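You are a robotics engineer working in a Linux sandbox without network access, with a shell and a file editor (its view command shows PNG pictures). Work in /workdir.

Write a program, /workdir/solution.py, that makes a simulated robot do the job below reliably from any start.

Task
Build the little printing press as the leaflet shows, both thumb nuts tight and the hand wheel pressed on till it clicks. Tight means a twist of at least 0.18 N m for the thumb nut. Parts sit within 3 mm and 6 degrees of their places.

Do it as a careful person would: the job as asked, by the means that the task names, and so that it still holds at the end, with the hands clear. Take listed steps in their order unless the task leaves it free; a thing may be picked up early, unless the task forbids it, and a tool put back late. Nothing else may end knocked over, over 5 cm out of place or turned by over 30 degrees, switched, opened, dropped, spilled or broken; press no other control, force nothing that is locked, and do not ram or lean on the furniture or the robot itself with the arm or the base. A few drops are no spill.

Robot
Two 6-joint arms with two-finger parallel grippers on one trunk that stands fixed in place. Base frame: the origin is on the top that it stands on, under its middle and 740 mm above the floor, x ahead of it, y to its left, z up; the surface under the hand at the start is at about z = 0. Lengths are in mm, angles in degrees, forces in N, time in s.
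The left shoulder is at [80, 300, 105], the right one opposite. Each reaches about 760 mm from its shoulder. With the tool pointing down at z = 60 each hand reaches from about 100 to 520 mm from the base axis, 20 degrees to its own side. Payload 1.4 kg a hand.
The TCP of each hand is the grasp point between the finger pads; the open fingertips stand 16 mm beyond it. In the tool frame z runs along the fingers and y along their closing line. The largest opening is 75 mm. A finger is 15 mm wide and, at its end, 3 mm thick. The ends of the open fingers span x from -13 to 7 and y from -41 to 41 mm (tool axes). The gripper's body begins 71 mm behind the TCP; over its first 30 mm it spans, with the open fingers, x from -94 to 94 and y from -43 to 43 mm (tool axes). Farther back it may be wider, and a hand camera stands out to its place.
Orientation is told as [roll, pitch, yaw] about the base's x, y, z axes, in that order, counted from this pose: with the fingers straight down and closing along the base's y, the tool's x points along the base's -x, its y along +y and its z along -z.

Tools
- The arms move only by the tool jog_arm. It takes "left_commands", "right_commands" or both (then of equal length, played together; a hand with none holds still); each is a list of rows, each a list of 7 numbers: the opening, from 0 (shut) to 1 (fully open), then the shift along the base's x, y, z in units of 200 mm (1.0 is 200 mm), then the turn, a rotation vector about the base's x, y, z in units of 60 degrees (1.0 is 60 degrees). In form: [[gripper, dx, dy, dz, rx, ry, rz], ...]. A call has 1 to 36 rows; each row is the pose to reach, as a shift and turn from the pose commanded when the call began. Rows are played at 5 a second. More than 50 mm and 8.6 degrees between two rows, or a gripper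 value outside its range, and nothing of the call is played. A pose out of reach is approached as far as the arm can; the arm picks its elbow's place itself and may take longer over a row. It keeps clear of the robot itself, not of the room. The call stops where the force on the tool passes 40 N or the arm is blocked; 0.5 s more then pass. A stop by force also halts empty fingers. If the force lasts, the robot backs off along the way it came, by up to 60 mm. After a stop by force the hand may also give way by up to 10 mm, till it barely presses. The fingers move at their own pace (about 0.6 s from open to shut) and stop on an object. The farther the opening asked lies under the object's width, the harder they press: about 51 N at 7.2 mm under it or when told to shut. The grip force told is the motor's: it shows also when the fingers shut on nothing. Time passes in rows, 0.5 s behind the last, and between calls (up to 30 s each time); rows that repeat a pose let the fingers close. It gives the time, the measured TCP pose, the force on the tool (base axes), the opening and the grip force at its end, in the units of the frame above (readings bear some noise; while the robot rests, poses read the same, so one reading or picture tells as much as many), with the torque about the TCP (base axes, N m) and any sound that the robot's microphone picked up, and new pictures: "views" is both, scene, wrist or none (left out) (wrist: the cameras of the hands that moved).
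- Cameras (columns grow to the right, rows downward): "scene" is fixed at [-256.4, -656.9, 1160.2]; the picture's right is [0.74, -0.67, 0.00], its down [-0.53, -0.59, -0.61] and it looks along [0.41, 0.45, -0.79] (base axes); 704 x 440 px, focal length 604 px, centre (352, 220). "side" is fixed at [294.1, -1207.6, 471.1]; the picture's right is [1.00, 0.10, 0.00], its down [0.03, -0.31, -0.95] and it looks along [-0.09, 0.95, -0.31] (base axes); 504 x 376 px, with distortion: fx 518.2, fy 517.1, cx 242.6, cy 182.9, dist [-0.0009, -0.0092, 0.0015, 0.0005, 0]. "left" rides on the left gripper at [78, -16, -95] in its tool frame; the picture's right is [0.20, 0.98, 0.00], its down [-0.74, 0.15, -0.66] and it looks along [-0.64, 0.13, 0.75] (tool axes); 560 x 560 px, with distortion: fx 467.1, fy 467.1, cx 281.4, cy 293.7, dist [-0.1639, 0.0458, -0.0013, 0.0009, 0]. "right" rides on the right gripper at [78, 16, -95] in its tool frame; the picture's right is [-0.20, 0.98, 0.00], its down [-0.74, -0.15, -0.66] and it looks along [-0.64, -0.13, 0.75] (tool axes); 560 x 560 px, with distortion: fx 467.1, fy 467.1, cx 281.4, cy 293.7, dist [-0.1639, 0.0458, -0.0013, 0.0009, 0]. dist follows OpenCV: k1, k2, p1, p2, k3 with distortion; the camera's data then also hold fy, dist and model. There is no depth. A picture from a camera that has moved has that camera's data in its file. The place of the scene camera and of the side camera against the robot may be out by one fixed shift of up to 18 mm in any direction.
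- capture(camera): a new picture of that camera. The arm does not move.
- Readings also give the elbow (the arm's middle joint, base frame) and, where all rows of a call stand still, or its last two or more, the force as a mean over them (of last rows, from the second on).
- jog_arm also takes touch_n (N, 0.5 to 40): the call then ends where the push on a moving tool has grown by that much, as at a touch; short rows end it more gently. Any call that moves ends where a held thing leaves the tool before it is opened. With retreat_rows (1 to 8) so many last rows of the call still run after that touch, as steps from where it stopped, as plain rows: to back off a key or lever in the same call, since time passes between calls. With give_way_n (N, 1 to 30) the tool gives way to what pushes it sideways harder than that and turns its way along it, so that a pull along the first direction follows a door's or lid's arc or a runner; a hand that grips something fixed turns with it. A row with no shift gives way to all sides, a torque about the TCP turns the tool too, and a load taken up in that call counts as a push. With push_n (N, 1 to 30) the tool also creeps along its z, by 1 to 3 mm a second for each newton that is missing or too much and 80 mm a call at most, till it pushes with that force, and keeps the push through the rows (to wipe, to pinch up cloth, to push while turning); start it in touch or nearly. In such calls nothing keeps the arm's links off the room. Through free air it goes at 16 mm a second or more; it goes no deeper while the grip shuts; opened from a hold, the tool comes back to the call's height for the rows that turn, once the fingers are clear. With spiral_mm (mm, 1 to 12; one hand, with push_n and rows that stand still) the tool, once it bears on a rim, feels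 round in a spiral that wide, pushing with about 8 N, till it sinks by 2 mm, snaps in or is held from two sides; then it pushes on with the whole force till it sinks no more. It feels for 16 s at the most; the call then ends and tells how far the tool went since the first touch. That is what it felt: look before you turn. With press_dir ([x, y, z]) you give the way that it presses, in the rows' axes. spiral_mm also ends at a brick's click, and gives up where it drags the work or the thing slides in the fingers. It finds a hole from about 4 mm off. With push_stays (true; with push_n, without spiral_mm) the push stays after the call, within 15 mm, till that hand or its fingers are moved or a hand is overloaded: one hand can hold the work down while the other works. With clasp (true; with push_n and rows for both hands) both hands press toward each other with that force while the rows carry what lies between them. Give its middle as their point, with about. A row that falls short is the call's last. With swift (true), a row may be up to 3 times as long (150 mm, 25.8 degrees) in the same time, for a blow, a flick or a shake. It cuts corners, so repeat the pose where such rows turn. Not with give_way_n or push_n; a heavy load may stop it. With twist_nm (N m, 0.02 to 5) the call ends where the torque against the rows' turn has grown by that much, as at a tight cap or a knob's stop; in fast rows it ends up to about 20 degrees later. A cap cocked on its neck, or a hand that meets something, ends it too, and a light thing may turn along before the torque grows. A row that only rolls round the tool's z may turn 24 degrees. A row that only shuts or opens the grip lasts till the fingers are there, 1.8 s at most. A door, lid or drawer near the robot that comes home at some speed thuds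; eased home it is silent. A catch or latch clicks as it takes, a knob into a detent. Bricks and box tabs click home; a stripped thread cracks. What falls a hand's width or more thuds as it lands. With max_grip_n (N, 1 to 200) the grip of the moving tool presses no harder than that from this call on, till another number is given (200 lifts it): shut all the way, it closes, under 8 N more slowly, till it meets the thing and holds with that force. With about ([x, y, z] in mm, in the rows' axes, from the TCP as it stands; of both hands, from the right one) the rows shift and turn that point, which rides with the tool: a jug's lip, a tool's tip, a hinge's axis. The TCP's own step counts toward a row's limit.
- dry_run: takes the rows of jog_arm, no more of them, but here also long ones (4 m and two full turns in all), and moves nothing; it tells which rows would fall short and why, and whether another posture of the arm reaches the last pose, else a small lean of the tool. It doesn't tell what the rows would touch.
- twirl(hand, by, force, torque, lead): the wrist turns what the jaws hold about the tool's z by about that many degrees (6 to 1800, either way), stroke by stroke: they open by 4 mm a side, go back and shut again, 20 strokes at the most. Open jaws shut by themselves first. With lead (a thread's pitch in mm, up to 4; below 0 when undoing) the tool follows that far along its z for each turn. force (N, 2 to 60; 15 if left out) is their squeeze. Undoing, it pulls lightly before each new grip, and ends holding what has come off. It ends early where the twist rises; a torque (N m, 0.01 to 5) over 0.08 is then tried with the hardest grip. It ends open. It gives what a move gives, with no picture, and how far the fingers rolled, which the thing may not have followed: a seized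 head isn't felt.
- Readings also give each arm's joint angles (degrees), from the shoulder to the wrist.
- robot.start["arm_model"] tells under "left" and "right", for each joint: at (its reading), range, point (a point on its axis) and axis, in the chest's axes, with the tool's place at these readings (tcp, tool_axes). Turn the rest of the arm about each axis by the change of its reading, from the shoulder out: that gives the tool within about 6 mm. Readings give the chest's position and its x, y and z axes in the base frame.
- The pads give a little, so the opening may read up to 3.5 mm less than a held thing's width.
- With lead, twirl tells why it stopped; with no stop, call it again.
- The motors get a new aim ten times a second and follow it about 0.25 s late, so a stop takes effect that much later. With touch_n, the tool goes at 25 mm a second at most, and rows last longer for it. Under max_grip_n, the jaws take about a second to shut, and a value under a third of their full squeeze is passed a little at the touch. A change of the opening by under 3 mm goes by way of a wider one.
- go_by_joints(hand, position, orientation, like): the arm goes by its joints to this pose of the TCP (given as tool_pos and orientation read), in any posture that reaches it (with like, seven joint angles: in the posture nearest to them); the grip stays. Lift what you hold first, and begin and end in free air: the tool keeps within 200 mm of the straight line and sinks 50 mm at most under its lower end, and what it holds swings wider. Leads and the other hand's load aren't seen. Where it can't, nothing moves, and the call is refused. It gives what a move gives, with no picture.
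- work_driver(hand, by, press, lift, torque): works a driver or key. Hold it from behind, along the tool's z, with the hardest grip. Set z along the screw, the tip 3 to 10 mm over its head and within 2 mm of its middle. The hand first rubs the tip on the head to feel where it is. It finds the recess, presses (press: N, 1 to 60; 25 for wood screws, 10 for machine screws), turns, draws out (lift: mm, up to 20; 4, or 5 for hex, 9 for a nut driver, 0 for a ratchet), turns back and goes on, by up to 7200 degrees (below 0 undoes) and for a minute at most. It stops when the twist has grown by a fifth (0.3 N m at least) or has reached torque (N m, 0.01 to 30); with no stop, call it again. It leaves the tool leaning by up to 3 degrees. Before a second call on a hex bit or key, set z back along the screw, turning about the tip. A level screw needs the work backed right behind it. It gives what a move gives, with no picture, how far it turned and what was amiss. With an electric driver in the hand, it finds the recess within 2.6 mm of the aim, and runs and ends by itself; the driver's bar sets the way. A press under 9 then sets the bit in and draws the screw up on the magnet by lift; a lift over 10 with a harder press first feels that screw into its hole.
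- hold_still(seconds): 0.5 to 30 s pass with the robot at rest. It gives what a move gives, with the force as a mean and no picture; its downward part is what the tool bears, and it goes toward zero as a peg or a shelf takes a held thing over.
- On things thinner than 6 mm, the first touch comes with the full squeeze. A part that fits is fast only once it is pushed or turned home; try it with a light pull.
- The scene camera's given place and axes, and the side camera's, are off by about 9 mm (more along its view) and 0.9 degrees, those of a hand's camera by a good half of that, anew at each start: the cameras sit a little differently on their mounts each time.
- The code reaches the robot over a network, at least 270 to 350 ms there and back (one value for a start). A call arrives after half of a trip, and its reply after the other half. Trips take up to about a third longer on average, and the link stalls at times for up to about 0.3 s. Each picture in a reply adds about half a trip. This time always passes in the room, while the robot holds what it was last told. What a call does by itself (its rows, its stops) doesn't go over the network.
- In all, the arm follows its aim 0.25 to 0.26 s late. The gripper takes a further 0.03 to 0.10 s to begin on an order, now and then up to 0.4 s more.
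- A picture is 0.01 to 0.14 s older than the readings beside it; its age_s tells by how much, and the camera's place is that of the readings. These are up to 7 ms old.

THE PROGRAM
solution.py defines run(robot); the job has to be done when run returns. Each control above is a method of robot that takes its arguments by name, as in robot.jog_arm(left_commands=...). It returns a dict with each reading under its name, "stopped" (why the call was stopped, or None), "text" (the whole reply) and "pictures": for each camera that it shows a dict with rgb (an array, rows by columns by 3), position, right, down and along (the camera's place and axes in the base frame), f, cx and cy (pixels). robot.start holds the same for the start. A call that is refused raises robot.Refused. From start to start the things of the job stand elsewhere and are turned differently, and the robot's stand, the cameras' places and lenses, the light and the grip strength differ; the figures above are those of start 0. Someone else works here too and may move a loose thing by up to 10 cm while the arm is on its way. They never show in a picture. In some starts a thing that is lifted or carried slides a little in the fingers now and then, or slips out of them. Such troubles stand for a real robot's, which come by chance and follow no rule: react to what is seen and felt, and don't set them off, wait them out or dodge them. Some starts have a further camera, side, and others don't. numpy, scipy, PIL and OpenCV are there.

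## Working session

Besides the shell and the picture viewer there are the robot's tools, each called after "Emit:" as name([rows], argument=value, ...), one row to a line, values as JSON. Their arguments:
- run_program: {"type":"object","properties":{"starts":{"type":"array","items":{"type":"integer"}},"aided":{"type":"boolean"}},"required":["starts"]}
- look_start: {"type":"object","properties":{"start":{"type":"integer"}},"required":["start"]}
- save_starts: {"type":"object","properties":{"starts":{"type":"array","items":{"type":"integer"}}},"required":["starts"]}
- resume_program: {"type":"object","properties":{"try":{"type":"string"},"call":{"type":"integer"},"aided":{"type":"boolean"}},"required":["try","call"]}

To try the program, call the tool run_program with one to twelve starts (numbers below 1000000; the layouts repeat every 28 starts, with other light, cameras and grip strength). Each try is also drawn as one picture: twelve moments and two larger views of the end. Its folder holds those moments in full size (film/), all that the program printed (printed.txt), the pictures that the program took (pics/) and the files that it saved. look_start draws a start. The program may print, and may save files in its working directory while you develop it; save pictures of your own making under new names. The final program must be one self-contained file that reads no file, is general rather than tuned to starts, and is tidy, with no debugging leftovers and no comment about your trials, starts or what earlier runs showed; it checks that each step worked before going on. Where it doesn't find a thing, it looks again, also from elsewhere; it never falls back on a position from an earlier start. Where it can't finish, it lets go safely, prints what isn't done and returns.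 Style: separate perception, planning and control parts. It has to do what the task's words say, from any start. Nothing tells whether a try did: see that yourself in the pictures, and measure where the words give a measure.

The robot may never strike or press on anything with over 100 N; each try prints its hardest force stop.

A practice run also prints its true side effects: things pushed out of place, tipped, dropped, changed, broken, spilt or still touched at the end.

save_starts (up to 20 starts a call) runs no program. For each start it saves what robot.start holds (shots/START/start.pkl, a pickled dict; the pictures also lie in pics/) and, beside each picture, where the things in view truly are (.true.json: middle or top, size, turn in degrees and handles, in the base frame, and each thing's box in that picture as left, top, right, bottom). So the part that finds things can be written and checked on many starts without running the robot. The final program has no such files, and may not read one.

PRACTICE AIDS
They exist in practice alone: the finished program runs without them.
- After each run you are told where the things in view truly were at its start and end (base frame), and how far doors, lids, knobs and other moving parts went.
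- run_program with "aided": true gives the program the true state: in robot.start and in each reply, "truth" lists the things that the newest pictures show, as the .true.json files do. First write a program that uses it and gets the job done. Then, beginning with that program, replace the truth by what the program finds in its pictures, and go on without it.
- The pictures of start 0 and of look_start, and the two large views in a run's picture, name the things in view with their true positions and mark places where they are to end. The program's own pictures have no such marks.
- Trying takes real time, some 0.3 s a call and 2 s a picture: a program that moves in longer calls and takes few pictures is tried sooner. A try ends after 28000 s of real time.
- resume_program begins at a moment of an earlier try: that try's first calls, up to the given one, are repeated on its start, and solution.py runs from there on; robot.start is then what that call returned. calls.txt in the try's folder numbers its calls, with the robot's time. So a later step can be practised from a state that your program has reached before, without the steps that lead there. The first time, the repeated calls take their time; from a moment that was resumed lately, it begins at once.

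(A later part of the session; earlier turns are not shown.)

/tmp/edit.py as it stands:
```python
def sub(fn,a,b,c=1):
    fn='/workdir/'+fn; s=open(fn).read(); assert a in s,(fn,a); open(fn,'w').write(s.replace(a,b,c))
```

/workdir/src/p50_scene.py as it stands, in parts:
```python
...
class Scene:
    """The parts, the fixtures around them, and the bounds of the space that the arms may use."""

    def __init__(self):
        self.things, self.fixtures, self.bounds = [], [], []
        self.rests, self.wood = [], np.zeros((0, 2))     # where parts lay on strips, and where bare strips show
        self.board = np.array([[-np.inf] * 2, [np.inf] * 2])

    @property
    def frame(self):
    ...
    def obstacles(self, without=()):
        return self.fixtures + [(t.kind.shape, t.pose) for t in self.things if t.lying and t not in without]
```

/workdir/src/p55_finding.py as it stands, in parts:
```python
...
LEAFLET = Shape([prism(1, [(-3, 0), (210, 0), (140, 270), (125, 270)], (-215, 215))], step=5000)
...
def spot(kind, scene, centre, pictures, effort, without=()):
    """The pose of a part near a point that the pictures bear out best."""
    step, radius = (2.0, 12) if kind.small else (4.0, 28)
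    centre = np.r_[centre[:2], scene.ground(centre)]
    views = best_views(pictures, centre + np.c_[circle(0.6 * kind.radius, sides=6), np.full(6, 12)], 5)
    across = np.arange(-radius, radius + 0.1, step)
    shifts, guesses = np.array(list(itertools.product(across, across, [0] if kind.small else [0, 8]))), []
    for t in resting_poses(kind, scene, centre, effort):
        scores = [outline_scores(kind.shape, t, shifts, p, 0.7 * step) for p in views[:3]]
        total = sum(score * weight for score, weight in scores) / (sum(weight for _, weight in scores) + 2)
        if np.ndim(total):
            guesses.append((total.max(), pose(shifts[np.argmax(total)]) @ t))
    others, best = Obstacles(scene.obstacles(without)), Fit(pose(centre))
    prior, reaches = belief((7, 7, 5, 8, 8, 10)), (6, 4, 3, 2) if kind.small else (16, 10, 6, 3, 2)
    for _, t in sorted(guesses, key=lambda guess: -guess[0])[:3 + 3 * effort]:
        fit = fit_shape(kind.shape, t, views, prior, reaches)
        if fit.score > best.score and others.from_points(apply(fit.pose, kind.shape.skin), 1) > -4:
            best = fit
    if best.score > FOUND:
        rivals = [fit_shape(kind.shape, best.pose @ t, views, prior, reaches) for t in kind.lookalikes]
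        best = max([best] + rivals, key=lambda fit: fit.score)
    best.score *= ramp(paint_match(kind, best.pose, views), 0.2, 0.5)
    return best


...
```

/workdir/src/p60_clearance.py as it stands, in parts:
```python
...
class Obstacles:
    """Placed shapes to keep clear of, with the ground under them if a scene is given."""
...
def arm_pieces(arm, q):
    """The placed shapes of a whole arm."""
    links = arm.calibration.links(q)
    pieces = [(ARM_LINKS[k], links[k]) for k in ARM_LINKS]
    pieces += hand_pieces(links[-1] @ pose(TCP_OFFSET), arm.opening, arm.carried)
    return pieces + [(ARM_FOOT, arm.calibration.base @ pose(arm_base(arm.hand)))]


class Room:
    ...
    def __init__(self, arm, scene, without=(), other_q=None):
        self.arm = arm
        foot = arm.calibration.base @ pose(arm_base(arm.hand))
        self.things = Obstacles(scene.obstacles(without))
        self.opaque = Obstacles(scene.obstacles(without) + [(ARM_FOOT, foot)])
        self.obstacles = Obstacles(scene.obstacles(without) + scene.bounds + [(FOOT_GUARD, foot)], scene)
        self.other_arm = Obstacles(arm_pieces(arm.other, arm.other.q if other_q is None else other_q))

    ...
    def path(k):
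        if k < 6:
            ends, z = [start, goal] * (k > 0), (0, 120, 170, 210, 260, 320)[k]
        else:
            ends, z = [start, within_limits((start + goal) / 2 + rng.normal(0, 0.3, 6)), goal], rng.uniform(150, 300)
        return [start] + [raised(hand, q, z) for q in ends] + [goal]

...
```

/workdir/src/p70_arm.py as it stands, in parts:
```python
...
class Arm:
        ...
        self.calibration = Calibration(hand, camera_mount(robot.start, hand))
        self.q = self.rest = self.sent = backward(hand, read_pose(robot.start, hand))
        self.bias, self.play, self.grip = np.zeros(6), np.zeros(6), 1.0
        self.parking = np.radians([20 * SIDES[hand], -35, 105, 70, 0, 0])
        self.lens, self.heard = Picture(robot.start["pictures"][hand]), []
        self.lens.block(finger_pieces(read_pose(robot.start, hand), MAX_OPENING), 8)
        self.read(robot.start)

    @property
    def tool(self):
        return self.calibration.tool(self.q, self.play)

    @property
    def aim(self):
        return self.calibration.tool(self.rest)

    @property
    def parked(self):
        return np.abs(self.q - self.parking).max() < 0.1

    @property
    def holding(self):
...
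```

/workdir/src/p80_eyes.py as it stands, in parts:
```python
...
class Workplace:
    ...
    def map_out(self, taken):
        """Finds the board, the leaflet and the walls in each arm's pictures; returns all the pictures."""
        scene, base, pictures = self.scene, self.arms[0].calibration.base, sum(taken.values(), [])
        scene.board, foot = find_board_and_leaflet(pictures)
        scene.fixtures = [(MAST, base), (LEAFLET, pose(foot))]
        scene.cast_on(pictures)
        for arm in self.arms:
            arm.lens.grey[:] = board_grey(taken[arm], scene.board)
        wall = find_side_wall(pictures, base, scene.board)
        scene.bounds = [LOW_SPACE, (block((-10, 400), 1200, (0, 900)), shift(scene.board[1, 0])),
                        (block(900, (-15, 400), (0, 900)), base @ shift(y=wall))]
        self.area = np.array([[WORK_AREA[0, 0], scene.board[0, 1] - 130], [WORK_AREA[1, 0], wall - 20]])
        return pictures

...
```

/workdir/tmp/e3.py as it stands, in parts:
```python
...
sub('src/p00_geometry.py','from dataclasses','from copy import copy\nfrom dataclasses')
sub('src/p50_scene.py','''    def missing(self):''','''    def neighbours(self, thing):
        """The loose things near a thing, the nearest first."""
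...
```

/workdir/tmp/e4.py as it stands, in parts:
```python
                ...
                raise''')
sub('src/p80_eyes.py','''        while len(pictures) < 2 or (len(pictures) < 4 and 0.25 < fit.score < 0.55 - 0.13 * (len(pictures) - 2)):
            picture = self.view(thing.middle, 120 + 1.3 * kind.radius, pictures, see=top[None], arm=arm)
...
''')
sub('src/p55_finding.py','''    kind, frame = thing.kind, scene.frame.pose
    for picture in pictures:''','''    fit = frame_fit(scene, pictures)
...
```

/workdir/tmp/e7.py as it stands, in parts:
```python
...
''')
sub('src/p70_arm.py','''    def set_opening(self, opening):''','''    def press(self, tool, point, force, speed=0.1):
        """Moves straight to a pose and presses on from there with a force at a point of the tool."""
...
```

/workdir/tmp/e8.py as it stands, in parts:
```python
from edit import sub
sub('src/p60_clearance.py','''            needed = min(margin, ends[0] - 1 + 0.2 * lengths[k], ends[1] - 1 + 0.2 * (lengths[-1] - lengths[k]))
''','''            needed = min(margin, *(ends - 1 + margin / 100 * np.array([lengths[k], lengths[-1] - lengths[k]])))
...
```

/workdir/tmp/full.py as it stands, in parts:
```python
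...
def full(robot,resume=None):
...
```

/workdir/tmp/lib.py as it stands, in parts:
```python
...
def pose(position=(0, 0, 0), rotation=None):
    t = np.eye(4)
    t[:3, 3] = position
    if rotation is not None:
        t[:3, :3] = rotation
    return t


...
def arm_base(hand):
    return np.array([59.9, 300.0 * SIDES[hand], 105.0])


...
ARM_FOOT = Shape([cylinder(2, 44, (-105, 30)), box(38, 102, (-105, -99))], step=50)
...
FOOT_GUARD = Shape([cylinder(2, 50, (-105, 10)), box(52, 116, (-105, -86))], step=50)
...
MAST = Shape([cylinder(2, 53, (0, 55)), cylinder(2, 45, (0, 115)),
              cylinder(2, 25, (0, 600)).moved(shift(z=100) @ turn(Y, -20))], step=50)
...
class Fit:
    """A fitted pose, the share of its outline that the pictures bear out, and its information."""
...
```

```bash
cd /workdir; export OMP_NUM_THREADS=1; cat > tmp/e9.py <<'E'
from edit import sub
sub('src/p50_scene.py','''        self.things, self.fixtures, self.bounds = [], [], []
''','''        self.things, self.fixtures, self.bounds, self.feet = [], [], [], []
''')
sub('src/p50_scene.py','''"""The parts, the fixtures around them, and the bounds of the space that the arms may use."""''','''"""The parts, the fixtures around them, the arms' feet, and the bounds of the space that the arms may use."""''')
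sub('src/p55_finding.py','Obstacles(scene.obstacles(without)), Fit(pose(centre))','Obstacles(scene.obstacles(without) + scene.feet, scene), Fit(pose(centre))')
sub('src/p60_clearance.py','''    return pieces + [(ARM_FOOT, arm.calibration.base @ pose(arm_base(arm.hand)))]''','''    return pieces + [(ARM_FOOT, arm.foot)]''')
sub('src/p60_clearance.py','''        foot = arm.calibration.base @ pose(arm_base(arm.hand))
''','')
sub('src/p60_clearance.py','[(ARM_FOOT, foot)]','[(ARM_FOOT, arm.foot)]')
sub('src/p60_clearance.py','[(FOOT_GUARD, foot)]','[(FOOT_GUARD, arm.foot)]')
sub('src/p70_arm.py','''    @property
    def parked(self):''','''    @property
    def foot(self):
        return self.calibration.base @ pose(arm_base(self.hand))

    @property
    def parked(self):''')
sub('src/p80_eyes.py','''        scene.fixtures = [(MAST, base), (LEAFLET, pose(foot))]
''','''        scene.fixtures, scene.feet = [(MAST, base), (LEAFLET, pose(foot))], [(ARM_FOOT, arm.foot) for arm in self.arms]
''')
E
python3 tmp/e9.py; python3 build.py; cat > solution.py <<'E'
import sys; sys.path.insert(0,'/workdir/tmp')
from full import *
lib.ATTEMPTS=4
def run(robot):
    full(robot)
E
cd tmp; time python3 t1.py
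```

```text
 0 rL324  ste:l26/10/3 <l7,l0> bla:r22/0/7 whi:r22/0/4 whi:r29/0/3 <l7,l0> (l150/7) (l140/15) <l7,l0> 22s
 1 rL226  ste:l26/10/3 <l0,l0> bla:r16/0/3 whi:r22/0/4 whi:r29/0/3 <l0,l0> bri:r29/0/3* (l150/0) (l130/7) <l0,l0> 21s
 2 rL306  bra:ll7/15/4 ste:l26/10/3 fel:l14/4/3* <l7,l0> bla:rl14/0/7 whi:l15/1/3 whi:ll14/9/3 <l7,l0> (l150/0) (l140/15) han:l7/1/3* <l7,l0> 13s
 3 rL311  bra:Ll14/18/5 bra:ll14/18/5 ste:l21/13/3 fel:l14/4/3* <l7,l0> bla:r16/0/3 whi:l7/9/3 whi:r29/0/3 <l7,l0> bri:l45/0/3* (l140/7) (l150/0) <l7,l0> 17s
 4 rL362  ste:l21/13/3 <l0,l7> bla:l15/0/7 whi:l22/0/4 whi:l22/0/4 <l0,l7> bri:rl22/0/4 thu:rl15/0/5 (l150/7) (l140/22) han:rl7/0/7 <l0,l7> 15s
 5 rL364  ste:l21/13/3 <l0,l7> bla:l16/1/3 whi:l22/0/4 whi:l22/0/4 <l0,l7> (l140/15) (l150/15) han:rl0/0/8 <l0,l7> 20s
 6 rL206  ste:l21/12/3 fel:l14/4/3* <l0,l0> bla:rl14/0/7 whi:r22/0/4 whi:r37/0/3 <l0,l0> (l150/0) (l120/7) han:rl37/0/3* <l0,l0> 18s
 7 rL325  ste:l26/10/3 bed:l29/0/8* <l0,l0> bla:l7/0/3 whi:r29/0/3 whi:l22/0/4 <l0,l0> (l150/7) (l150/22) han:r67/0/3* <l0,l0> 10s
 8 rL348  ste:l26/10/3 <l7,l0> bla:l15/0/7 whi:l15/0/5 whi:l14/0/5 <l7,l0> bri:l45/0/3* (l150/7) (l140/15) <l7,l7> 9s
 9 rL275  ste:l26/10/3 <l0,l0> bla:r41/4/3 whi:l14/0/5 whi:rl15/0/5 <l0,l0> (l150/7) (l150/0) <l0,l0> 11s
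10 rL338  bra:rr22/15/4 ste:l26/10/3 <l7,l0> bla:r16/0/3 whi:r22/0/4 whi:r22/0/4 <l7,l0> bri:rl14/0/8 (l150/0) (l150/22) <l7,l0> 13s
11 rL254  ste:l21/12/3 fel:l14/4/3* <l0,l0> bla:l15/0/7 whi:l37/0/3 whi:rl15/0/5 <l0,l0> (l150/7) (l150/0) han:rl7/0/7 <l0,l0> 10s
12 rL204  ste:l26/18/3 <l0,l0> bla:r37/1/3 whi:l15/0/5 whi:ll15/0/5 <l0,l0> (l110/7) (l150/0) <l0,l0> 13s
13 rL181  ste:l21/13/3 fel:l14/4/3* <l0,l0> bla:l0/4/3 whi:l15/0/5 whi:l15/0/5 <l0,l0> (l140/7) (l130/7) han:rl0/0/8 <l0,l0> 10s
14 rL348  ste:l21/13/3 <l7,l0> bla:l15/0/7 whi:l15/0/5 whi:l22/0/4 <l7,l0> (l140/7) (l130/15) <l7,l0> 11s
15 rL361  bra:ll7/24/4 ste:l21/13/3 <l0,l7> bla:l16/1/3 whi:l15/1/3 whi:l15/0/5 <l0,l7> (l150/15) thu:rl22/0/4 (l130/15) han:l30/4/3* <l0,l7> 15s
16 rL150  bra:lr37/15/4 ste:l26/18/3 fel:l14/4/3* <l0,l0> bla:r21/0/3 whi:l15/1/3 whi:r37/0/3 <l0,l0> bri:rl14/0/8 (l150/0) (l60/22) han:rl0/0/3* <l0,l0> 18s
17 rL282  ste:l26/10/3 bed:l22/0/8* <l0,l0> bla:l15/0/7 whi:l15/0/5 WHI:NONE <l0,l0> (l150/7) (l150/7) <l0,l0> 15s
18 rL370  ste:l21/13/3 <l7,l7> bla:r22/0/7 WHI:NONE whi:l29/0/3 <l7,l7> (l140/15) (l130/22) <l7,r14> 22s
19 rL387  ste:l26/18/3 <l7,l7> bla:l15/0/7 whi:l15/0/5 whi:l22/0/4 <l7,l7> (l140/7) (l70/15) han:l22/4/3* <l7,r14> 13s
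20 rL267  ste:l26/18/3 <l0,l0> bla:l7/0/3 whi:r22/0/4 whi:l15/0/5 <l0,l0> (l150/7) (l150/0) <l0,l0> 11s
21 rL232  ste:l21/12/3 fel:l14/4/3* <l0,l0> bla:l16/0/3 whi:l7/9/3 whi:r37/0/3 <l0,l0> (l150/0) (l120/7) <l0,l0> 13s
22 rL356  ste:l21/13/3 <l0,l0> bla:l15/0/7 whi:rl15/0/5 whi:l15/0/5 <l0,l0> (l150/15) (l140/7) <l0,l0> 12s
23 rL421  bra:ll22/15/4 ste:l26/18/3 <l7,r14> bla:l22/0/7 whi:l22/0/4 whi:l29/0/3 <l7,r14> (l130/15) (l50/22) han:rl16/0/5 <l7,r14> 11s
24 rL395  ste:l21/13/3 <l7,l7> bla:rl14/0/7 whi:l15/0/5 whi:l22/0/4 <l7,l7> (l140/15) (l130/22) han:rl7/0/8 <l7,l7> 14s
25 rL414  ste:l26/10/3 bed:l29/0/8* <r7,l0> bla:r22/0/7 whi:l14/0/5 whi:r29/0/3 <r7,l0> (l140/15) (r50/15) <r7,l7> 8s
26 rL192  bra:lr37/15/4 ste:l26/17/3 fel:l14/4/3* <l0,l0> bla:l7/0/3 whi:l0/8/3 whi:rr37/0/3 <l0,l0> bri:rl14/0/8 (l150/0) (l110/15) <l0,l0> 13s
27 rL326  ste:l21/13/3 <l0,l0> bla:rl14/0/7 whi:r37/3/3 whi:l37/0/3 <l0,l0> (l140/7) (l150/15) han:rl0/0/8 <l0,l0> 12s
real	3m26.736s
user	6m25.976s
sys	0m0.672s
```

Emit:
run_program(starts=[100,101,82,87,79,91,103,86], aided=true)

```text
start 100: the program ran to its end; ended at 2975 s after 1061 calls; force stops 0; side effects: none; picture: runs/029_start100/film.png
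truly, at the start (base frame, mm): press frame middle [174.0, 188.0, 73.0], turned 177.0 degrees; brass lower bearing middle [196.0, 368.0, 18.0], turned 161.0 degrees; white upper bearing middle [414.0, 251.0, 26.0], turned -170.0 degrees; brass lower bearing middle [200.0, 460.0, 18.0], turned 48.0 degrees; white upper bearing middle [195.0, 26.0, 26.0], turned -25.0 degrees; steel roller middle [256.0, 392.0, 22.0], turned 178.0 degrees; black rubber roller middle [238.0, -18.0, 22.0], turned 178.0 degrees; press bed middle [404.0, 614.0, 22.0], turned 30.0 degrees; red felt pad middle [406.0, 441.0, 16.0], turned -92.0 degrees; teal top bridge middle [411.0, -150.0, 18.0], turned -92.0 degrees; thumb nut middle [363.0, 178.0, 14.0], turned 75.0 degrees; thumb nut middle [276.0, 236.0, 14.0], turned -40.0 degrees; red hand wheel middle [285.0, -191.0, 33.0], turned -2.0 degrees; grey work board middle [435.0, 184.0, 7.0], turned -92.0 degrees; leaflet middle [594.0, 177.0, 139.0], turned -92.0 degrees; yellow t-shirt middle [351.0, -589.0, 33.0]
truly, at the end (base frame, mm): press frame middle [171.0, 189.0, 73.0], turned 174.0 degrees; brass lower bearing middle [126.0, 194.0, 41.0], turned -6.0 degrees; white upper bearing middle [217.0, 184.0, 103.0], turned 174.0 degrees; white upper bearing middle [126.0, 194.0, 103.0], turned -6.0 degrees; steel roller middle [172.0, 189.0, 47.0], turned 84.0 degrees; black rubber roller middle [161.0, 190.0, 89.0], turned 84.0 degrees; press bed middle [172.0, 188.0, 74.0], turned -6.0 degrees; red felt pad middle [172.0, 190.0, 71.0], turned 174.0 degrees; teal top bridge middle [172.0, 189.0, 128.0], turned -6.0 degrees; thumb nut middle [215.0, 163.0, 140.0], turned 86.0 degrees; thumb nut middle [128.0, 215.0, 140.0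], turned -129.0 degrees; red hand wheel middle [301.0, -244.0, 32.0], turned -155.0 degrees; yellow t-shirt middle [351.0, -589.0, 33.0]; grey work board middle [435.0, 184.0, 7.0], turned -92.0 degrees; leaflet middle [594.0, 178.0, 139.0], turned -92.0 degrees

start 101: the program ran to its end; ended at 2136 s after 798 calls; force stops 0; side effects: none; picture: runs/029_start101/film.png
truly, at the start (base frame, mm): press frame middle [329.0, 161.0, 73.0], turned -94.0 degrees; brass lower bearing middle [455.0, 260.0, 18.0], turned 53.0 degrees; white upper bearing middle [470.0, 197.0, 26.0], turned -10.0 degrees; brass lower bearing middle [424.0, 105.0, 18.0], turned -28.0 degrees; white upper bearing middle [461.0, 154.0, 26.0], turned 110.0 degrees; steel roller middle [265.0, 365.0, 22.0], turned 176.0 degrees; black rubber roller middle [237.0, -44.0, 22.0], turned 176.0 degrees; press bed middle [456.0, 595.0, 21.0], turned -143.0 degrees; red felt pad middle [417.0, 410.0, 16.0], turned -94.0 degrees; teal top bridge middle [406.0, -180.0, 18.0], turned -94.0 degrees; thumb nut middle [158.0, 234.0, 8.0], turned -119.0 degrees; thumb nut middle [188.0, 133.0, 14.0], turned 77.0 degrees; red hand wheel middle [279.0, -218.0, 33.0], turned -4.0 degrees; grey work board middle [439.0, 153.0, 7.0], turned -94.0 degrees; yellow t-shirt middle [351.0, -489.0, 33.0]; leaflet middle [598.0, 142.0, 139.0], turned -94.0 degrees
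truly, at the end (base frame, mm): press frame middle [330.0, 162.0, 73.0], turned -94.0 degrees; brass lower bearing middle [333.0, 208.0, 42.0], turned 86.0 degrees; white upper bearing middle [333.0, 207.0, 103.0], turned 86.0 degrees; brass lower bearing middle [327.0, 116.0, 42.0], turned -94.0 degrees; white upper bearing middle [326.0, 116.0, 103.0], turned -94.0 degrees; steel roller middle [330.0, 160.0, 47.0], turned -4.0 degrees; black rubber roller middle [329.0, 152.0, 89.0], turned 176.0 degrees; press bed middle [331.0, 162.0, 74.0], turned 86.0 degrees; red felt pad middle [330.0, 162.0, 71.0], turned -94.0 degrees; teal top bridge middle [330.0, 162.0, 128.0], turned -94.0 degrees; thumb nut middle [354.0, 206.0, 140.0], turned -35.0 degrees; thumb nut middle [306.0, 117.0, 140.0], turned 9.0 degrees; red hand wheel middle [324.0, 88.0, 89.0], turned -4.0 degrees; yellow t-shirt middle [351.0, -489.0, 33.0]; grey work board middle [439.0, 153.0, 7.0], turned -94.0 degrees; leaflet middle [598.0, 143.0, 139.0], turned -94.0 degrees

start 82: the program ran to its end; ended at 2495 s after 929 calls; force stops 0; side effects: none; picture: runs/029_start82/film.png
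truly, at the start (base frame, mm): press frame middle [213.0, 183.0, 73.0], turned -34.0 degrees; brass lower bearing middle [444.0, 303.0, 18.0], turned -63.0 degrees; white upper bearing middle [356.0, 83.0, 26.0], turned 58.0 degrees; brass lower bearing middle [210.0, 304.0, 18.0], turned -84.0 degrees; white upper bearing middle [470.0, -232.0, 26.0], turned -89.0 degrees; steel roller middle [285.0, 398.0, 22.0], turned -180.0 degrees; black rubber roller middle [285.0, -12.0, 22.0], turned 180.0 degrees; press bed middle [374.0, 606.0, 22.0], turned -15.0 degrees; red felt pad middle [433.0, 453.0, 16.0], turned -90.0 degrees; teal top bridge middle [463.0, -137.0, 18.0], turned -90.0 degrees; thumb nut middle [505.0, 172.0, 14.0], turned -81.0 degrees; thumb nut middle [171.0, 2.0, 8.0], turned 99.0 degrees; red hand wheel middle [339.0, -183.0, 33.0], turned 0.0 degrees; grey work board middle [473.0, 198.0, 7.0], turned -90.0 degrees; leaflet middle [632.0, 198.0, 139.0], turned -90.0 degrees; yellow t-shirt middle [351.0, -539.0, 33.0]
truly, at the end (base frame, mm): press frame middle [213.0, 183.0, 73.0], turned -35.0 degrees; brass lower bearing middle [250.0, 157.0, 42.0], turned -35.0 degrees; white upper bearing middle [250.0, 156.0, 103.0], turned -35.0 degrees; brass lower bearing middle [176.0, 210.0, 41.0], turned 145.0 degrees; white upper bearing middle [175.0, 209.0, 103.0], turned -35.0 degrees; steel roller middle [213.0, 183.0, 47.0], turned 55.0 degrees; black rubber roller middle [219.0, 178.0, 89.0], turned 56.0 degrees; press bed middle [214.0, 183.0, 74.0], turned -35.0 degrees; red felt pad middle [212.0, 185.0, 71.0], turned -35.0 degrees; teal top bridge middle [214.0, 183.0, 128.0], turned -35.0 degrees; thumb nut middle [238.0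, 139.0, 140.0], turned -73.0 degrees; thumb nut middle [187.0, 227.0, 140.0], turned 57.0 degrees; red hand wheel middle [272.0, 140.0, 89.0], turned 55.0 degrees; yellow t-shirt middle [351.0, -539.0, 33.0]; grey work board middle [473.0, 198.0, 7.0], turned -90.0 degrees

start 87: the program ran to its end; ended at 617 s after 222 calls; force stops 0; side effects: none; picture: runs/029_start87/film.png
truly, at the start (base frame, mm): press frame middle [300.0, 125.0, 73.0], turned 142.0 degrees; brass lower bearing middle [145.0, 283.0, 16.0], turned 102.0 degrees; white upper bearing middle [174.0, 71.0, 26.0], turned 89.0 degrees; brass lower bearing middle [448.0, 120.0, 18.0], turned 101.0 degrees; white upper bearing middle [322.0, -244.0, 26.0], turned -102.0 degrees; steel roller middle [231.0, 293.0, 22.0], turned -177.0 degrees; black rubber roller middle [253.0, -116.0, 22.0], turned -177.0 degrees; press bed middle [370.0, 495.0, 24.0], turned 140.0 degrees; red felt pad middle [377.0, 356.0, 16.0], turned -87.0 degrees; teal top bridge middle [437.0, -232.0, 18.0], turned -87.0 degrees; thumb nut middle [397.0, -105.0, 14.0], turned -10.0 degrees; thumb nut middle [218.0, -225.0, 14.0], turned -134.0 degrees; red hand wheel middle [316.0, -284.0, 33.0], turned 3.0 degrees; grey work board middle [430.0, 104.0, 7.0], turned -87.0 degrees; leaflet middle [588.0, 112.0, 139.0], turned -87.0 degrees
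truly, at the end (base frame, mm): press frame middle [300.0, 125.0, 73.0], turned 142.0 degrees; brass lower bearing middle [145.0, 283.0, 16.0], turned 102.0 degrees; white upper bearing middle [174.0, 71.0, 26.0], turned 89.0 degrees; brass lower bearing middle [336.0, 97.0, 42.0], turned 141.0 degrees; white upper bearing middle [322.0, -244.0, 26.0], turned -102.0 degrees; steel roller middle [201.0, 476.0, 22.0], turned 123.0 degrees; black rubber roller middle [253.0, -116.0, 22.0], turned -177.0 degrees; press bed middle [369.0, 495.0, 24.0], turned 140.0 degrees; red felt pad middle [377.0, 356.0, 16.0], turned -87.0 degrees; teal top bridge middle [437.0, -232.0, 18.0], turned -87.0 degrees; thumb nut middle [397.0, -106.0, 14.0], turned -10.0 degrees; thumb nut middle [218.0, -225.0, 14.0], turned -134.0 degrees; red hand wheel middle [316.0, -284.0, 33.0], turned 3.0 degrees; yellow t-shirt middle [351.0, -689.0, 33.0]; grey work board middle [430.0, 104.0, 7.0], turned -87.0 degrees

start 79: the program ran to its end; ended at 2456 s after 987 calls; force stops 0; side effects: none; picture: runs/029_start79/film.png
truly, at the start (base frame, mm): press frame middle [413.0, 69.0, 73.0], turned 16.0 degrees; brass lower bearing middle [411.0, 258.0, 18.0], turned 153.0 degrees; white upper bearing middle [210.0, -155.0, 26.0], turned -144.0 degrees; brass lower bearing middle [266.0, 261.0, 18.0], turned 74.0 degrees; white upper bearing middle [327.0, 208.0, 26.0], turned 23.0 degrees; steel roller middle [285.0, 348.0, 22.0], turned 180.0 degrees; black rubber roller middle [285.0, -62.0, 22.0], turned 180.0 degrees; press bed middle [266.0, 496.0, 21.0], turned -95.0 degrees; red felt pad middle [433.0, 403.0, 16.0], turned -90.0 degrees; teal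 top bridge middle [463.0, -187.0, 18.0], turned -90.0 degrees; thumb nut middle [167.0, 130.0, 8.0], turned -62.0 degrees; thumb nut middle [341.0, -123.0, 14.0], turned 129.0 degrees; red hand wheel middle [339.0, -233.0, 33.0], turned 0.0 degrees; grey work board middle [473.0, 148.0, 7.0], turned -90.0 degrees; leaflet middle [632.0, 148.0, 139.0], turned -90.0 degrees
truly, at the end (base frame, mm): press frame middle [411.0, 69.0, 73.0], turned 16.0 degrees; white upper bearing middle [456.0, 81.0, 103.0], turned -164.0 degrees; brass lower bearing middle [367.0, 56.0, 42.0], turned 15.0 degrees; white upper bearing middle [367.0, 56.0, 103.0], turned 16.0 degrees; steel roller middle [411.0, 68.0, 47.0], turned -75.0 degrees; black rubber roller middle [421.0, 72.0, 89.0], turned -74.0 degrees; press bed middle [411.0, 69.0, 74.0], turned -163.0 degrees; red felt pad middle [409.0, 69.0, 71.0], turned -164.0 degrees; teal top bridge middle [411.0, 68.0, 128.0], turned -164.0 degrees; thumb nut middle [461.0, 61.0, 140.0], turned -115.0 degrees; thumb nut middle [361.0, 76.0, 140.0], turned 140.0 degrees; red hand wheel middle [482.0, 90.0, 89.0], turned 107.0 degrees; yellow t-shirt middle [351.0, -589.0, 33.0]; grey work board middle [472.0, 148.0, 7.0], turned -90.0 degrees

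start 91: the program ran to its end; ended at 2313 s after 869 calls; force stops 0; side effects: none; picture: runs/029_start91/film.png
truly, at the start (base frame, mm): press frame middle [320.0, 105.0, 73.0], turned 12.0 degrees; brass lower bearing middle [496.0, 245.0, 18.0], turned -23.0 degrees; white upper bearing middle [316.0, -242.0, 26.0], turned 11.0 degrees; brass lower bearing middle [406.0, 295.0, 18.0], turned 138.0 degrees; white upper bearing middle [137.0, 110.0, 20.0], turned -9.0 degrees; steel roller middle [285.0, 298.0, 22.0], turned -180.0 degrees; black rubber roller middle [285.0, -112.0, 22.0], turned 180.0 degrees; press bed middle [398.0, 519.0, 22.0], turned 66.0 degrees; red felt pad middle [433.0, 353.0, 16.0], turned -90.0 degrees; teal top bridge middle [463.0, -237.0, 18.0], turned -90.0 degrees; thumb nut middle [454.0, -347.0, 14.0], turned 153.0 degrees; thumb nut middle [359.0, -201.0, 14.0], turned -52.0 degrees; red hand wheel middle [339.0, -283.0, 33.0], turned 0.0 degrees; grey work board middle [473.0, 98.0, 7.0], turned -90.0 degrees; leaflet middle [632.0, 98.0, 139.0], turned -90.0 degrees; yellow t-shirt middle [351.0, -639.0, 33.0]
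truly, at the end (base frame, mm): press frame middle [319.0, 104.0, 73.0], turned 12.0 degrees; brass lower bearing middle [274.0, 95.0, 42.0], turned -168.0 degrees; white upper bearing middle [274.0, 95.0, 103.0], turned 12.0 degrees; brass lower bearing middle [364.0, 114.0, 42.0], turned 12.0 degrees; white upper bearing middle [364.0, 114.0, 103.0], turned 12.0 degrees; steel roller middle [320.0, 104.0, 47.0], turned -78.0 degrees; black rubber roller middle [330.0, 106.0, 89.0], turned -78.0 degrees; press bed middle [318.0, 104.0, 74.0], turned 12.0 degrees; red felt pad middle [320.0, 105.0, 71.0], turned -168.0 degrees; teal top bridge middle [319.0, 104.0, 128.0], turned -168.0 degrees; thumb nut middle [270.0, 116.0, 140.0], turned -162.0 degrees; thumb nut middle [368.0, 93.0, 140.0], turned 16.0 degrees; red hand wheel middle [393.0, 120.0, 89.0], turned 102.0 degrees; yellow t-shirt middle [351.0, -639.0, 33.0]; grey work board middle [473.0, 98.0, 7.0], turned -90.0 degrees

start 103: the program ran to its end; ended at 2297 s after 883 calls; force stops 0; side effects: none; picture: runs/029_start103/film.png
truly, at the start (base frame, mm): press frame middle [380.0, 81.0, 73.0], turned 16.0 degrees; brass lower bearing middle [210.0, 155.0, 18.0], turned 164.0 degrees; white upper bearing middle [43.0, 111.0, 20.0], turned -121.0 degrees; white upper bearing middle [206.0, -122.0, 26.0], turned 133.0 degrees; steel roller middle [235.0, 398.0, 22.0], turned 180.0 degrees; black rubber roller middle [235.0, -12.0, 22.0], turned 180.0 degrees; press bed middle [316.0, 611.0, 22.0], turned 167.0 degrees; red felt pad middle [383.0, 453.0, 16.0], turned -90.0 degrees; teal top bridge middle [413.0, -137.0, 18.0], turned -90.0 degrees; thumb nut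 middle [156.0, 95.0, 14.0], turned 6.0 degrees; thumb nut middle [185.0, -9.0, 14.0], turned 97.0 degrees; red hand wheel middle [289.0, -183.0, 33.0], turned 0.0 degrees; grey work board middle [423.0, 198.0, 7.0], turned -90.0 degrees; leaflet middle [582.0, 198.0, 139.0], turned -90.0 degrees
truly, at the end (base frame, mm): press frame middle [380.0, 81.0, 73.0], turned 15.0 degrees; brass lower bearing middle [425.0, 93.0, 42.0], turned -165.0 degrees; white upper bearing middle [423.0, 94.0, 103.0], turned -165.0 degrees; brass lower bearing middle [336.0, 69.0, 42.0], turned -165.0 degrees; white upper bearing middle [335.0, 69.0, 103.0], turned -165.0 degrees; steel roller middle [381.0, 81.0, 47.0], turned 105.0 degrees; black rubber roller middle [389.0, 85.0, 89.0], turned -75.0 degrees; press bed middle [380.0, 82.0, 74.0], turned -165.0 degrees; red felt pad middle [381.0, 82.0, 71.0], turned -164.0 degrees; teal top bridge middle [380.0, 82.0, 128.0], turned -164.0 degrees; thumb nut middle [430.0, 73.0, 140.0], turned -29.0 degrees; thumb nut middle [330.0, 89.0, 140.0], turned 122.0 degrees; red hand wheel middle [451.0, 102.0, 89.0], turned -75.0 degrees; yellow t-shirt middle [301.0, -539.0, 33.0]; grey work board middle [423.0, 198.0, 7.0], turned -90.0 degrees; leaflet middle [582.0, 198.0, 139.0], turned -90.0 degrees

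start 86: the program ran to its end; ended at 1333 s after 540 calls; force stops 0; side effects: none; picture: runs/029_start86/film.png
truly, at the start (base frame, mm): press frame middle [366.0, 300.0, 73.0], turned -172.0 degrees; brass lower bearing middle [257.0, 440.0, 18.0], turned 21.0 degrees; white upper bearing middle [142.0, 105.0, 26.0], turned -12.0 degrees; brass lower bearing middle [162.0, 237.0, 18.0], turned -170.0 degrees; white upper bearing middle [383.0, 105.0, 26.0], turned -141.0 degrees; steel roller middle [209.0, 459.0, 22.0], turned 180.0 degrees; black rubber roller middle [207.0, 49.0, 22.0], turned 180.0 degrees; press bed middle [430.0, 610.0, 22.0], turned -128.0 degrees; red felt pad middle [358.0, 513.0, 16.0], turned -90.0 degrees; teal top bridge middle [384.0, -77.0, 18.0], turned -90.0 degrees; thumb nut middle [182.0, 191.0, 14.0], turned -138.0 degrees; thumb nut middle [208.0, -165.0, 14.0], turned -155.0 degrees; red hand wheel middle [260.0, -123.0, 33.0], turned 0.0 degrees; yellow t-shirt middle [301.0, -489.0, 33.0]; grey work board middle [396.0, 258.0, 7.0], turned -90.0 degrees
truly, at the end (base frame, mm): press frame middle [366.0, 300.0, 73.0], turned -172.0 degrees; brass lower bearing middle [320.0, 294.0, 42.0], turned -172.0 degrees; white upper bearing middle [142.0, 105.0, 26.0], turned -12.0 degrees; brass lower bearing middle [412.0, 307.0, 42.0], turned 8.0 degrees; white upper bearing middle [320.0, 293.0, 103.0], turned -172.0 degrees; black rubber roller middle [356.0, 298.0, 89.0], turned 98.0 degrees; press bed middle [365.0, 300.0, 74.0], turned -171.0 degrees; red felt pad middle [366.0, 300.0, 71.0], turned -172.0 degrees; teal top bridge middle [384.0, -77.0, 18.0], turned -90.0 degrees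; thumb nut middle [230.0, 214.0, 14.0], turned -151.0 degrees; red hand wheel middle [260.0, -123.0, 33.0], turned 0.0 degrees; yellow t-shirt middle [301.0, -489.0, 33.0]; grey work board middle [396.0, 258.0, 7.0], turned -90.0 degrees; leaflet middle [555.0, 257.0, 139.0], turned -90.0 degrees
```

```bash
cd /workdir; for s in 100 101 82 87 79 91 103 86; do echo "== $s"; grep -E '!!|CRASH|PRINT S|END|NOWAY|nudge|slid ' runs/029_start$s/dev.txt | cut -c1-330; done
```

```text
== 100
[105 187/696s]   !! the left arm stopped: left hand out of reach, approached as far as the arm can
[932 366/2718s]   !! the thumb nut is not to be found
[932 366/2718s] PRINT Setback with the thumb nut: the thumb nut is not to be found.
[963 413/2830s]   !! the thumb nut is not down on the bridge
[963 413/2830s] PRINT Setback with the thumb nut: the thumb nut is not down on the bridge.
[1035 435/2955s] NOWAY right [ 19.   4. 106.  61.  -7. -38.] [ 340. -213.   93.] -> [ 93.   9. 133. -48.   7.   1.] [ 58. 195. 148.]
[1035 435/2955s]   !! the right arm has no clear way
[1035 435/2955s] PRINT Setback with the hand wheel: the right arm has no clear way.
[1040 439/2974s] NOWAY right [86. 21. 62. 71.  9. 86.] [ 75. 153. 214.] -> [ 92.   9. 133. -48.   7.   1.] [ 58. 195. 149.]
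[1040 439/2974s]   !! the right arm has no clear way
[1040 439/2974s] PRINT Setback with the hand wheel: the right arm has no clear way.
[1045 444/2991s] NOWAY right [86. 21. 62. 71.  9. 86.] [ 76. 153. 214.] -> [ 92.   9. 133. -48.   7.   1.] [ 59. 195. 149.]
[1045 444/2991s]   !! the right arm has no clear way
[1045 444/2991s] PRINT Setback with the hand wheel: the right arm has no clear way.
[1050 449/3007s] NOWAY right [86. 21. 62. 71.  9. 86.] [ 76. 153. 214.] -> [ 92.   9. 133. -48.   7.   1.] [ 60. 195. 148.]
[1050 449/3007s]   !! the right arm has no clear way
[1050 449/3007s] PRINT Setback with the hand wheel: the right arm has no clear way.
[1050 449/3007s]   !! the hand wheel could not be built in
[1050 449/3007s] PRINT Stopped, as the hand wheel could not be built in. Not done: hand wheel.
[1061 450/3027s] END brass[-0.7,-0.3,-0.5]/0/0 white[-0.3,0.2,-0.5]/0/0 white[-0.7,-0.3,-0.5]/0/0 steel[-1.0,-0.1,0.0]/0/90 black[0.0,0.1,0.0]/0/90 bed[-1.1,0.9,0.2]/0/0 felt [-0.9,-1.1,0.2]/0/0 bridg[-1.0,-0.1,0.1]/0/0 thumb[-0.5,0.3,0.2]/0/0 thumb[-0.5,-0.4,0.2]/0/0 hand :loose
== 101
[750 381/2278s]  p156 nudge l tcp[381. 204.  86.] lean1 w56 q[-20.  30.  76.  76.   3. -14.] g[-0. 55. 17.]
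[766 382/2298s]  p158 slid [-1.  -1.3] [-0.8 -0.9]
[774 387/2317s]  p160 nudge l tcp[370. 203.  86.] lean0 w56 q[-20.  28.  79.  75.   3. -15.] g[-0. 44. 16.]
[788 387/2338s]  p162 slid [-1.5 -1.6] [-0.1 -0.3]
[798 391/2360s] END brass[-0.1,-0.2,0.5]/0/0 white[0.9,-0.1,-0.5]/0/0 brass[0.1,0.2,0.5]/0/0 white[0.2,-0.8,-0.5]/0/0 steel[2.0,0.1,0.0]/0/90 black[0.0,-0.3,0.0]/-0/90 bed[-0.1,1.0,0.2]/0/0 felt [0.0,0.0,0.2]/0/0 bridg[0.0,0.0,0.1]/0/0 thumb[0.4,-0.1,0.2]/0/0 thumb[0.6,0.2,0.2]/0/0 hand [-0.4,-0.8,0.0]/0/90
== 82
[101 98/492s] NOWAY left [-26. -15. 112.  78.   7. -12.] [211. 193. 150.] -> [-18.   8. 110.  78.   4. -79.] [258. 176.  82.]
[101 98/492s]   !! the left arm has no clear way
[343 177/1019s]   !! the fingers have met something on their way
[346 177/1022s] PRINT Setback with the white bearing: the fingers have met something on their way.
[647 231/1567s]   !! the thumb nut is not in its place
[647 231/1567s] PRINT Setback with the thumb nut: the thumb nut is not in its place.
[900 271/2384s]  p176 nudge l tcp[276. 260.  86.] lean6 w12 q[-13.  -6. 119.  65.   3.  21.] g[-2. 89. 24.]
[913 272/2404s]  p178 slid [-1.7 -0.5] [-0.6 -0. ]
[929 277/2435s] END brass[-0.8,-0.1,0.5]/0/0 white[-0.2,-0.9,-0.5]/0/0 brass[0.2,0.9,-0.5]/0/0 white[-0.0,-0.5,-0.5]/0/0 steel[0.0,0.0,0.0]/0/90 black[-2.2,-0.7,0.0]/1/90 bed[0.8,0.6,0.2]/0/0 felt [-2.0,1.1,0.2]/0/0 bridg[0.8,0.6,0.1]/0/0 thumb[-0.3,-0.7,0.2]/0/0 thumb[-0.5,0.1,0.2]/0/0 hand [-1.6,-1.4,0.0]/0/90
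== 87
[133 104/541s] NOWAY left [-18.   7.  97.  69.  23.  -6.] [311. 146. 134.] -> [-22.  23.  86.  82.   9. -97.] [345. 107.  99.]
[133 104/541s]   !! the left arm has no clear way
[133 110/556s] NOWAY left [-18.   7.  97.  69.  23.  -6.] [311. 146. 134.] -> [-22.  25.  83.  83.   9. -82.] [345. 107. 100.]
[133 110/556s]   !! the left arm has no clear way
[136 115/573s] NOWAY left [-58.  11.  95.  77. -25. 107.] [324.  86. 146.] -> [-62.   7. 130.  81. -16.  23.] [157. 250.  73.]
[136 115/573s]   !! the left arm has no clear way
[168 134/662s]   !! the hands find no way to move the brass bearing
[168 134/662s] PRINT Setback with the brass bearing: the hands find no way to move the brass bearing.
[204 153/752s]   !! the hands find no way to move the brass bearing
[204 153/752s] PRINT Setback with the brass bearing: the hands find no way to move the brass bearing.
[212 161/776s]   !! the hands find no way to move the brass bearing
[212 161/776s] PRINT Setback with the brass bearing: the hands find no way to move the brass bearing.
[220 170/801s]   !! the hands find no way to move the brass bearing
[220 170/801s] PRINT Setback with the brass bearing: the hands find no way to move the brass bearing.
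[220 170/801s]   !! the brass bearing could not be built in
[220 170/801s] PRINT Stopped, as the brass bearing could not be built in. Not done: brass bearing, steel roller, bed, felt pad, black roller, white bearing, white bearing, bridge, thumb nut, thumb nut, hand wheel.
[222 171/806s] END brass:loose white:loose brass[0.4,-0.1,0.5]/-1/0 white:loose steel:loose black:loose bed:loose felt :loose bridg:loose thumb:loose thumb:loose hand :loose
== 79
[885 224/2302s]  p161 nudge r tcp[436.  19.  87.] lean23 w56 q[ 28.  47.  54.  80. -22. 101.] g[ 0. 53. 18.]
[905 225/2330s]  p163 slid [3.6 0.2] [ 1.2 -0.2]
[913 231/2349s]  p165 nudge r tcp[436.  20.  87.] lean23 w56 q[ 28.  47.  53.  80. -22. 102.] g[ 0. 53. 18.]
[930 232/2373s]  p167 slid [ 2.7 -0.6] [ 1.6 -0.5]
[938 236/2389s]  p169 nudge r tcp[436.  20.  87.] lean23 w56 q[ 28.  48.  53.  81. -22. 101.] g[ 0. 53. 18.]
[956 237/2410s]  p171 slid [ 2.8 -0.8] [ 1.4 -1.2]
[964 241/2426s]  p173 nudge r tcp[439.  12.  87.] lean23 w56 q[ 27.  48.  53.  81. -22. 100.] g[ 0. 61. 18.]
[977 241/2443s]  p175 slid [ 2.  -0.7] [ 0.1 -0.4]
[987 244/2461s] END white[0.6,-0.9,-0.5]/0/0 brass[0.1,-0.4,0.5]/-1/0 white[0.1,-0.4,-0.5]/0/0 steel[-0.3,-1.0,0.0]/-1/90 black[0.4,0.1,0.0]/0/90 bed[0.0,0.0,0.2]/1/0 felt [-1.9,0.6,0.2]/0/0 bridg[-0.3,-1.0,0.1]/0/0 thumb[-0.1,-0.5,0.2]/0/0 thumb[-0.1,-0.5,0.2]/0/0 hand [-0.6,0.6,0.0]/1/90
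== 91
[258 131/812s]  p67 nudge l tcp[311. 191.  87.] lean7 w12 q[-22.   2. 110.  63.  -4. -34.] g[-2. 89. 24.]
[270 132/831s]  p69 slid [-0.1  2.3] [-0.1  0.3]
[401 159/1057s]  p97 nudge l tcp[285. 102. 129.] lean16 w19 q[-42.   1. 103.  64.   9.  35.] g[-0.  4. 42.]
[869 223/2325s] END brass[0.1,0.6,0.5]/0/0 white[0.1,0.6,-0.5]/0/0 brass[0.1,0.4,0.5]/0/0 white[0.1,0.4,-0.5]/0/0 steel[1.0,-0.2,0.0]/0/90 black[1.2,-0.3,0.0]/0/90 bed[-1.0,0.2,0.2]/0/0 felt [1.2,0.8,0.2]/0/0 bridg[0.0,-0.0,0.1]/0/0 thumb[0.6,0.9,0.2]/0/0 thumb[-0.4,0.1,0.2]/0/0 hand [1.1,0.3,0.0]/0/90
== 103
[123 170/686s]   !! the left arm stopped: stopped in row 9 (left hand): the held thing left the tool; the commanded pose is now the measured one
[123 170/686s] PRINT Setback with the brass bearing: the left arm stopped: stopped in row 9 (left hand): the held thing left the tool; the commanded pose is now the measured one.
[830 296/2418s]  p157 nudge r tcp[411.  27.  87.] lean14 w56 q[ 34.  36.  69.  69. -14. 111.] g[ -0.  59. -14.]
[846 296/2440s]  p159 slid [-2.2  0.3] [-1.4  0.5]
[855 303/2460s]  p161 nudge l tcp[378. 144.  87.] lean30 w56 q[  -9.    2.  122.   44.   27. -115.] g[ 0. 63. 17.]
[873 304/2486s]  p163 slid [-2.7  0.8] [-1.  -0.4]
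[883 307/2506s] END brass[0.6,-0.1,0.5]/0/0 white[-1.1,1.4,-0.5]/0/0 brass[0.4,-0.2,0.5]/0/0 white[-0.6,0.1,-0.5]/0/0 steel[1.0,-0.3,0.0]/0/90 black[-0.3,1.5,0.0]/0/90 bed[0.3,1.0,0.2]/0/0 felt [1.2,0.7,0.2]/1/0 bridg[0.3,1.0,0.1]/1/0 thumb[0.2,0.3,0.2]/0/0 thumb[-0.2,-0.3,0.2]/0/0 hand [-0.6,1.9,0.0]/0/90
== 86
[173 122/674s]   !! the steel roller is not in its place
[173 122/674s] PRINT Setback with the steel roller: the steel roller is not in its place.
[181 156/733s]   !! the hands find no way to move the steel roller
[181 156/733s] PRINT Setback with the steel roller: the hands find no way to move the steel roller.
[437 216/1201s]   !! the hands find no way to move the white bearing
[437 216/1201s] PRINT Setback with the white bearing: the hands find no way to move the white bearing.
[470 229/1276s]   !! the hands find no way to move the white bearing
[470 229/1276s] PRINT Setback with the white bearing: the hands find no way to move the white bearing.
[505 243/1349s]   !! the hands find no way to move the white bearing
[505 243/1349s] PRINT Setback with the white bearing: the hands find no way to move the white bearing.
[538 260/1421s]   !! the hands find no way to move the white bearing
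[538 260/1421s] PRINT Setback with the white bearing: the hands find no way to move the white bearing.
[538 260/1421s]   !! the white bearing could not be built in
[538 260/1421s] PRINT Stopped, as the white bearing could not be built in. Not done: white bearing, bridge, thumb nut, thumb nut, hand wheel.
[540 260/1426s] END brass[0.4,-0.5,0.5]/0/0 white:loose brass[-0.5,-0.5,0.5]/0/0 white[0.5,0.5,-0.5]/0/0 steel[-1.1,-0.9,0.0]/0/90 black[0.2,0.6,0.0]/0/90 bed[1.0,-0.1,0.2]/1/0 felt [0.0,0.0,0.2]/0/0 bridg:loose thumb:loose hand :loose
```

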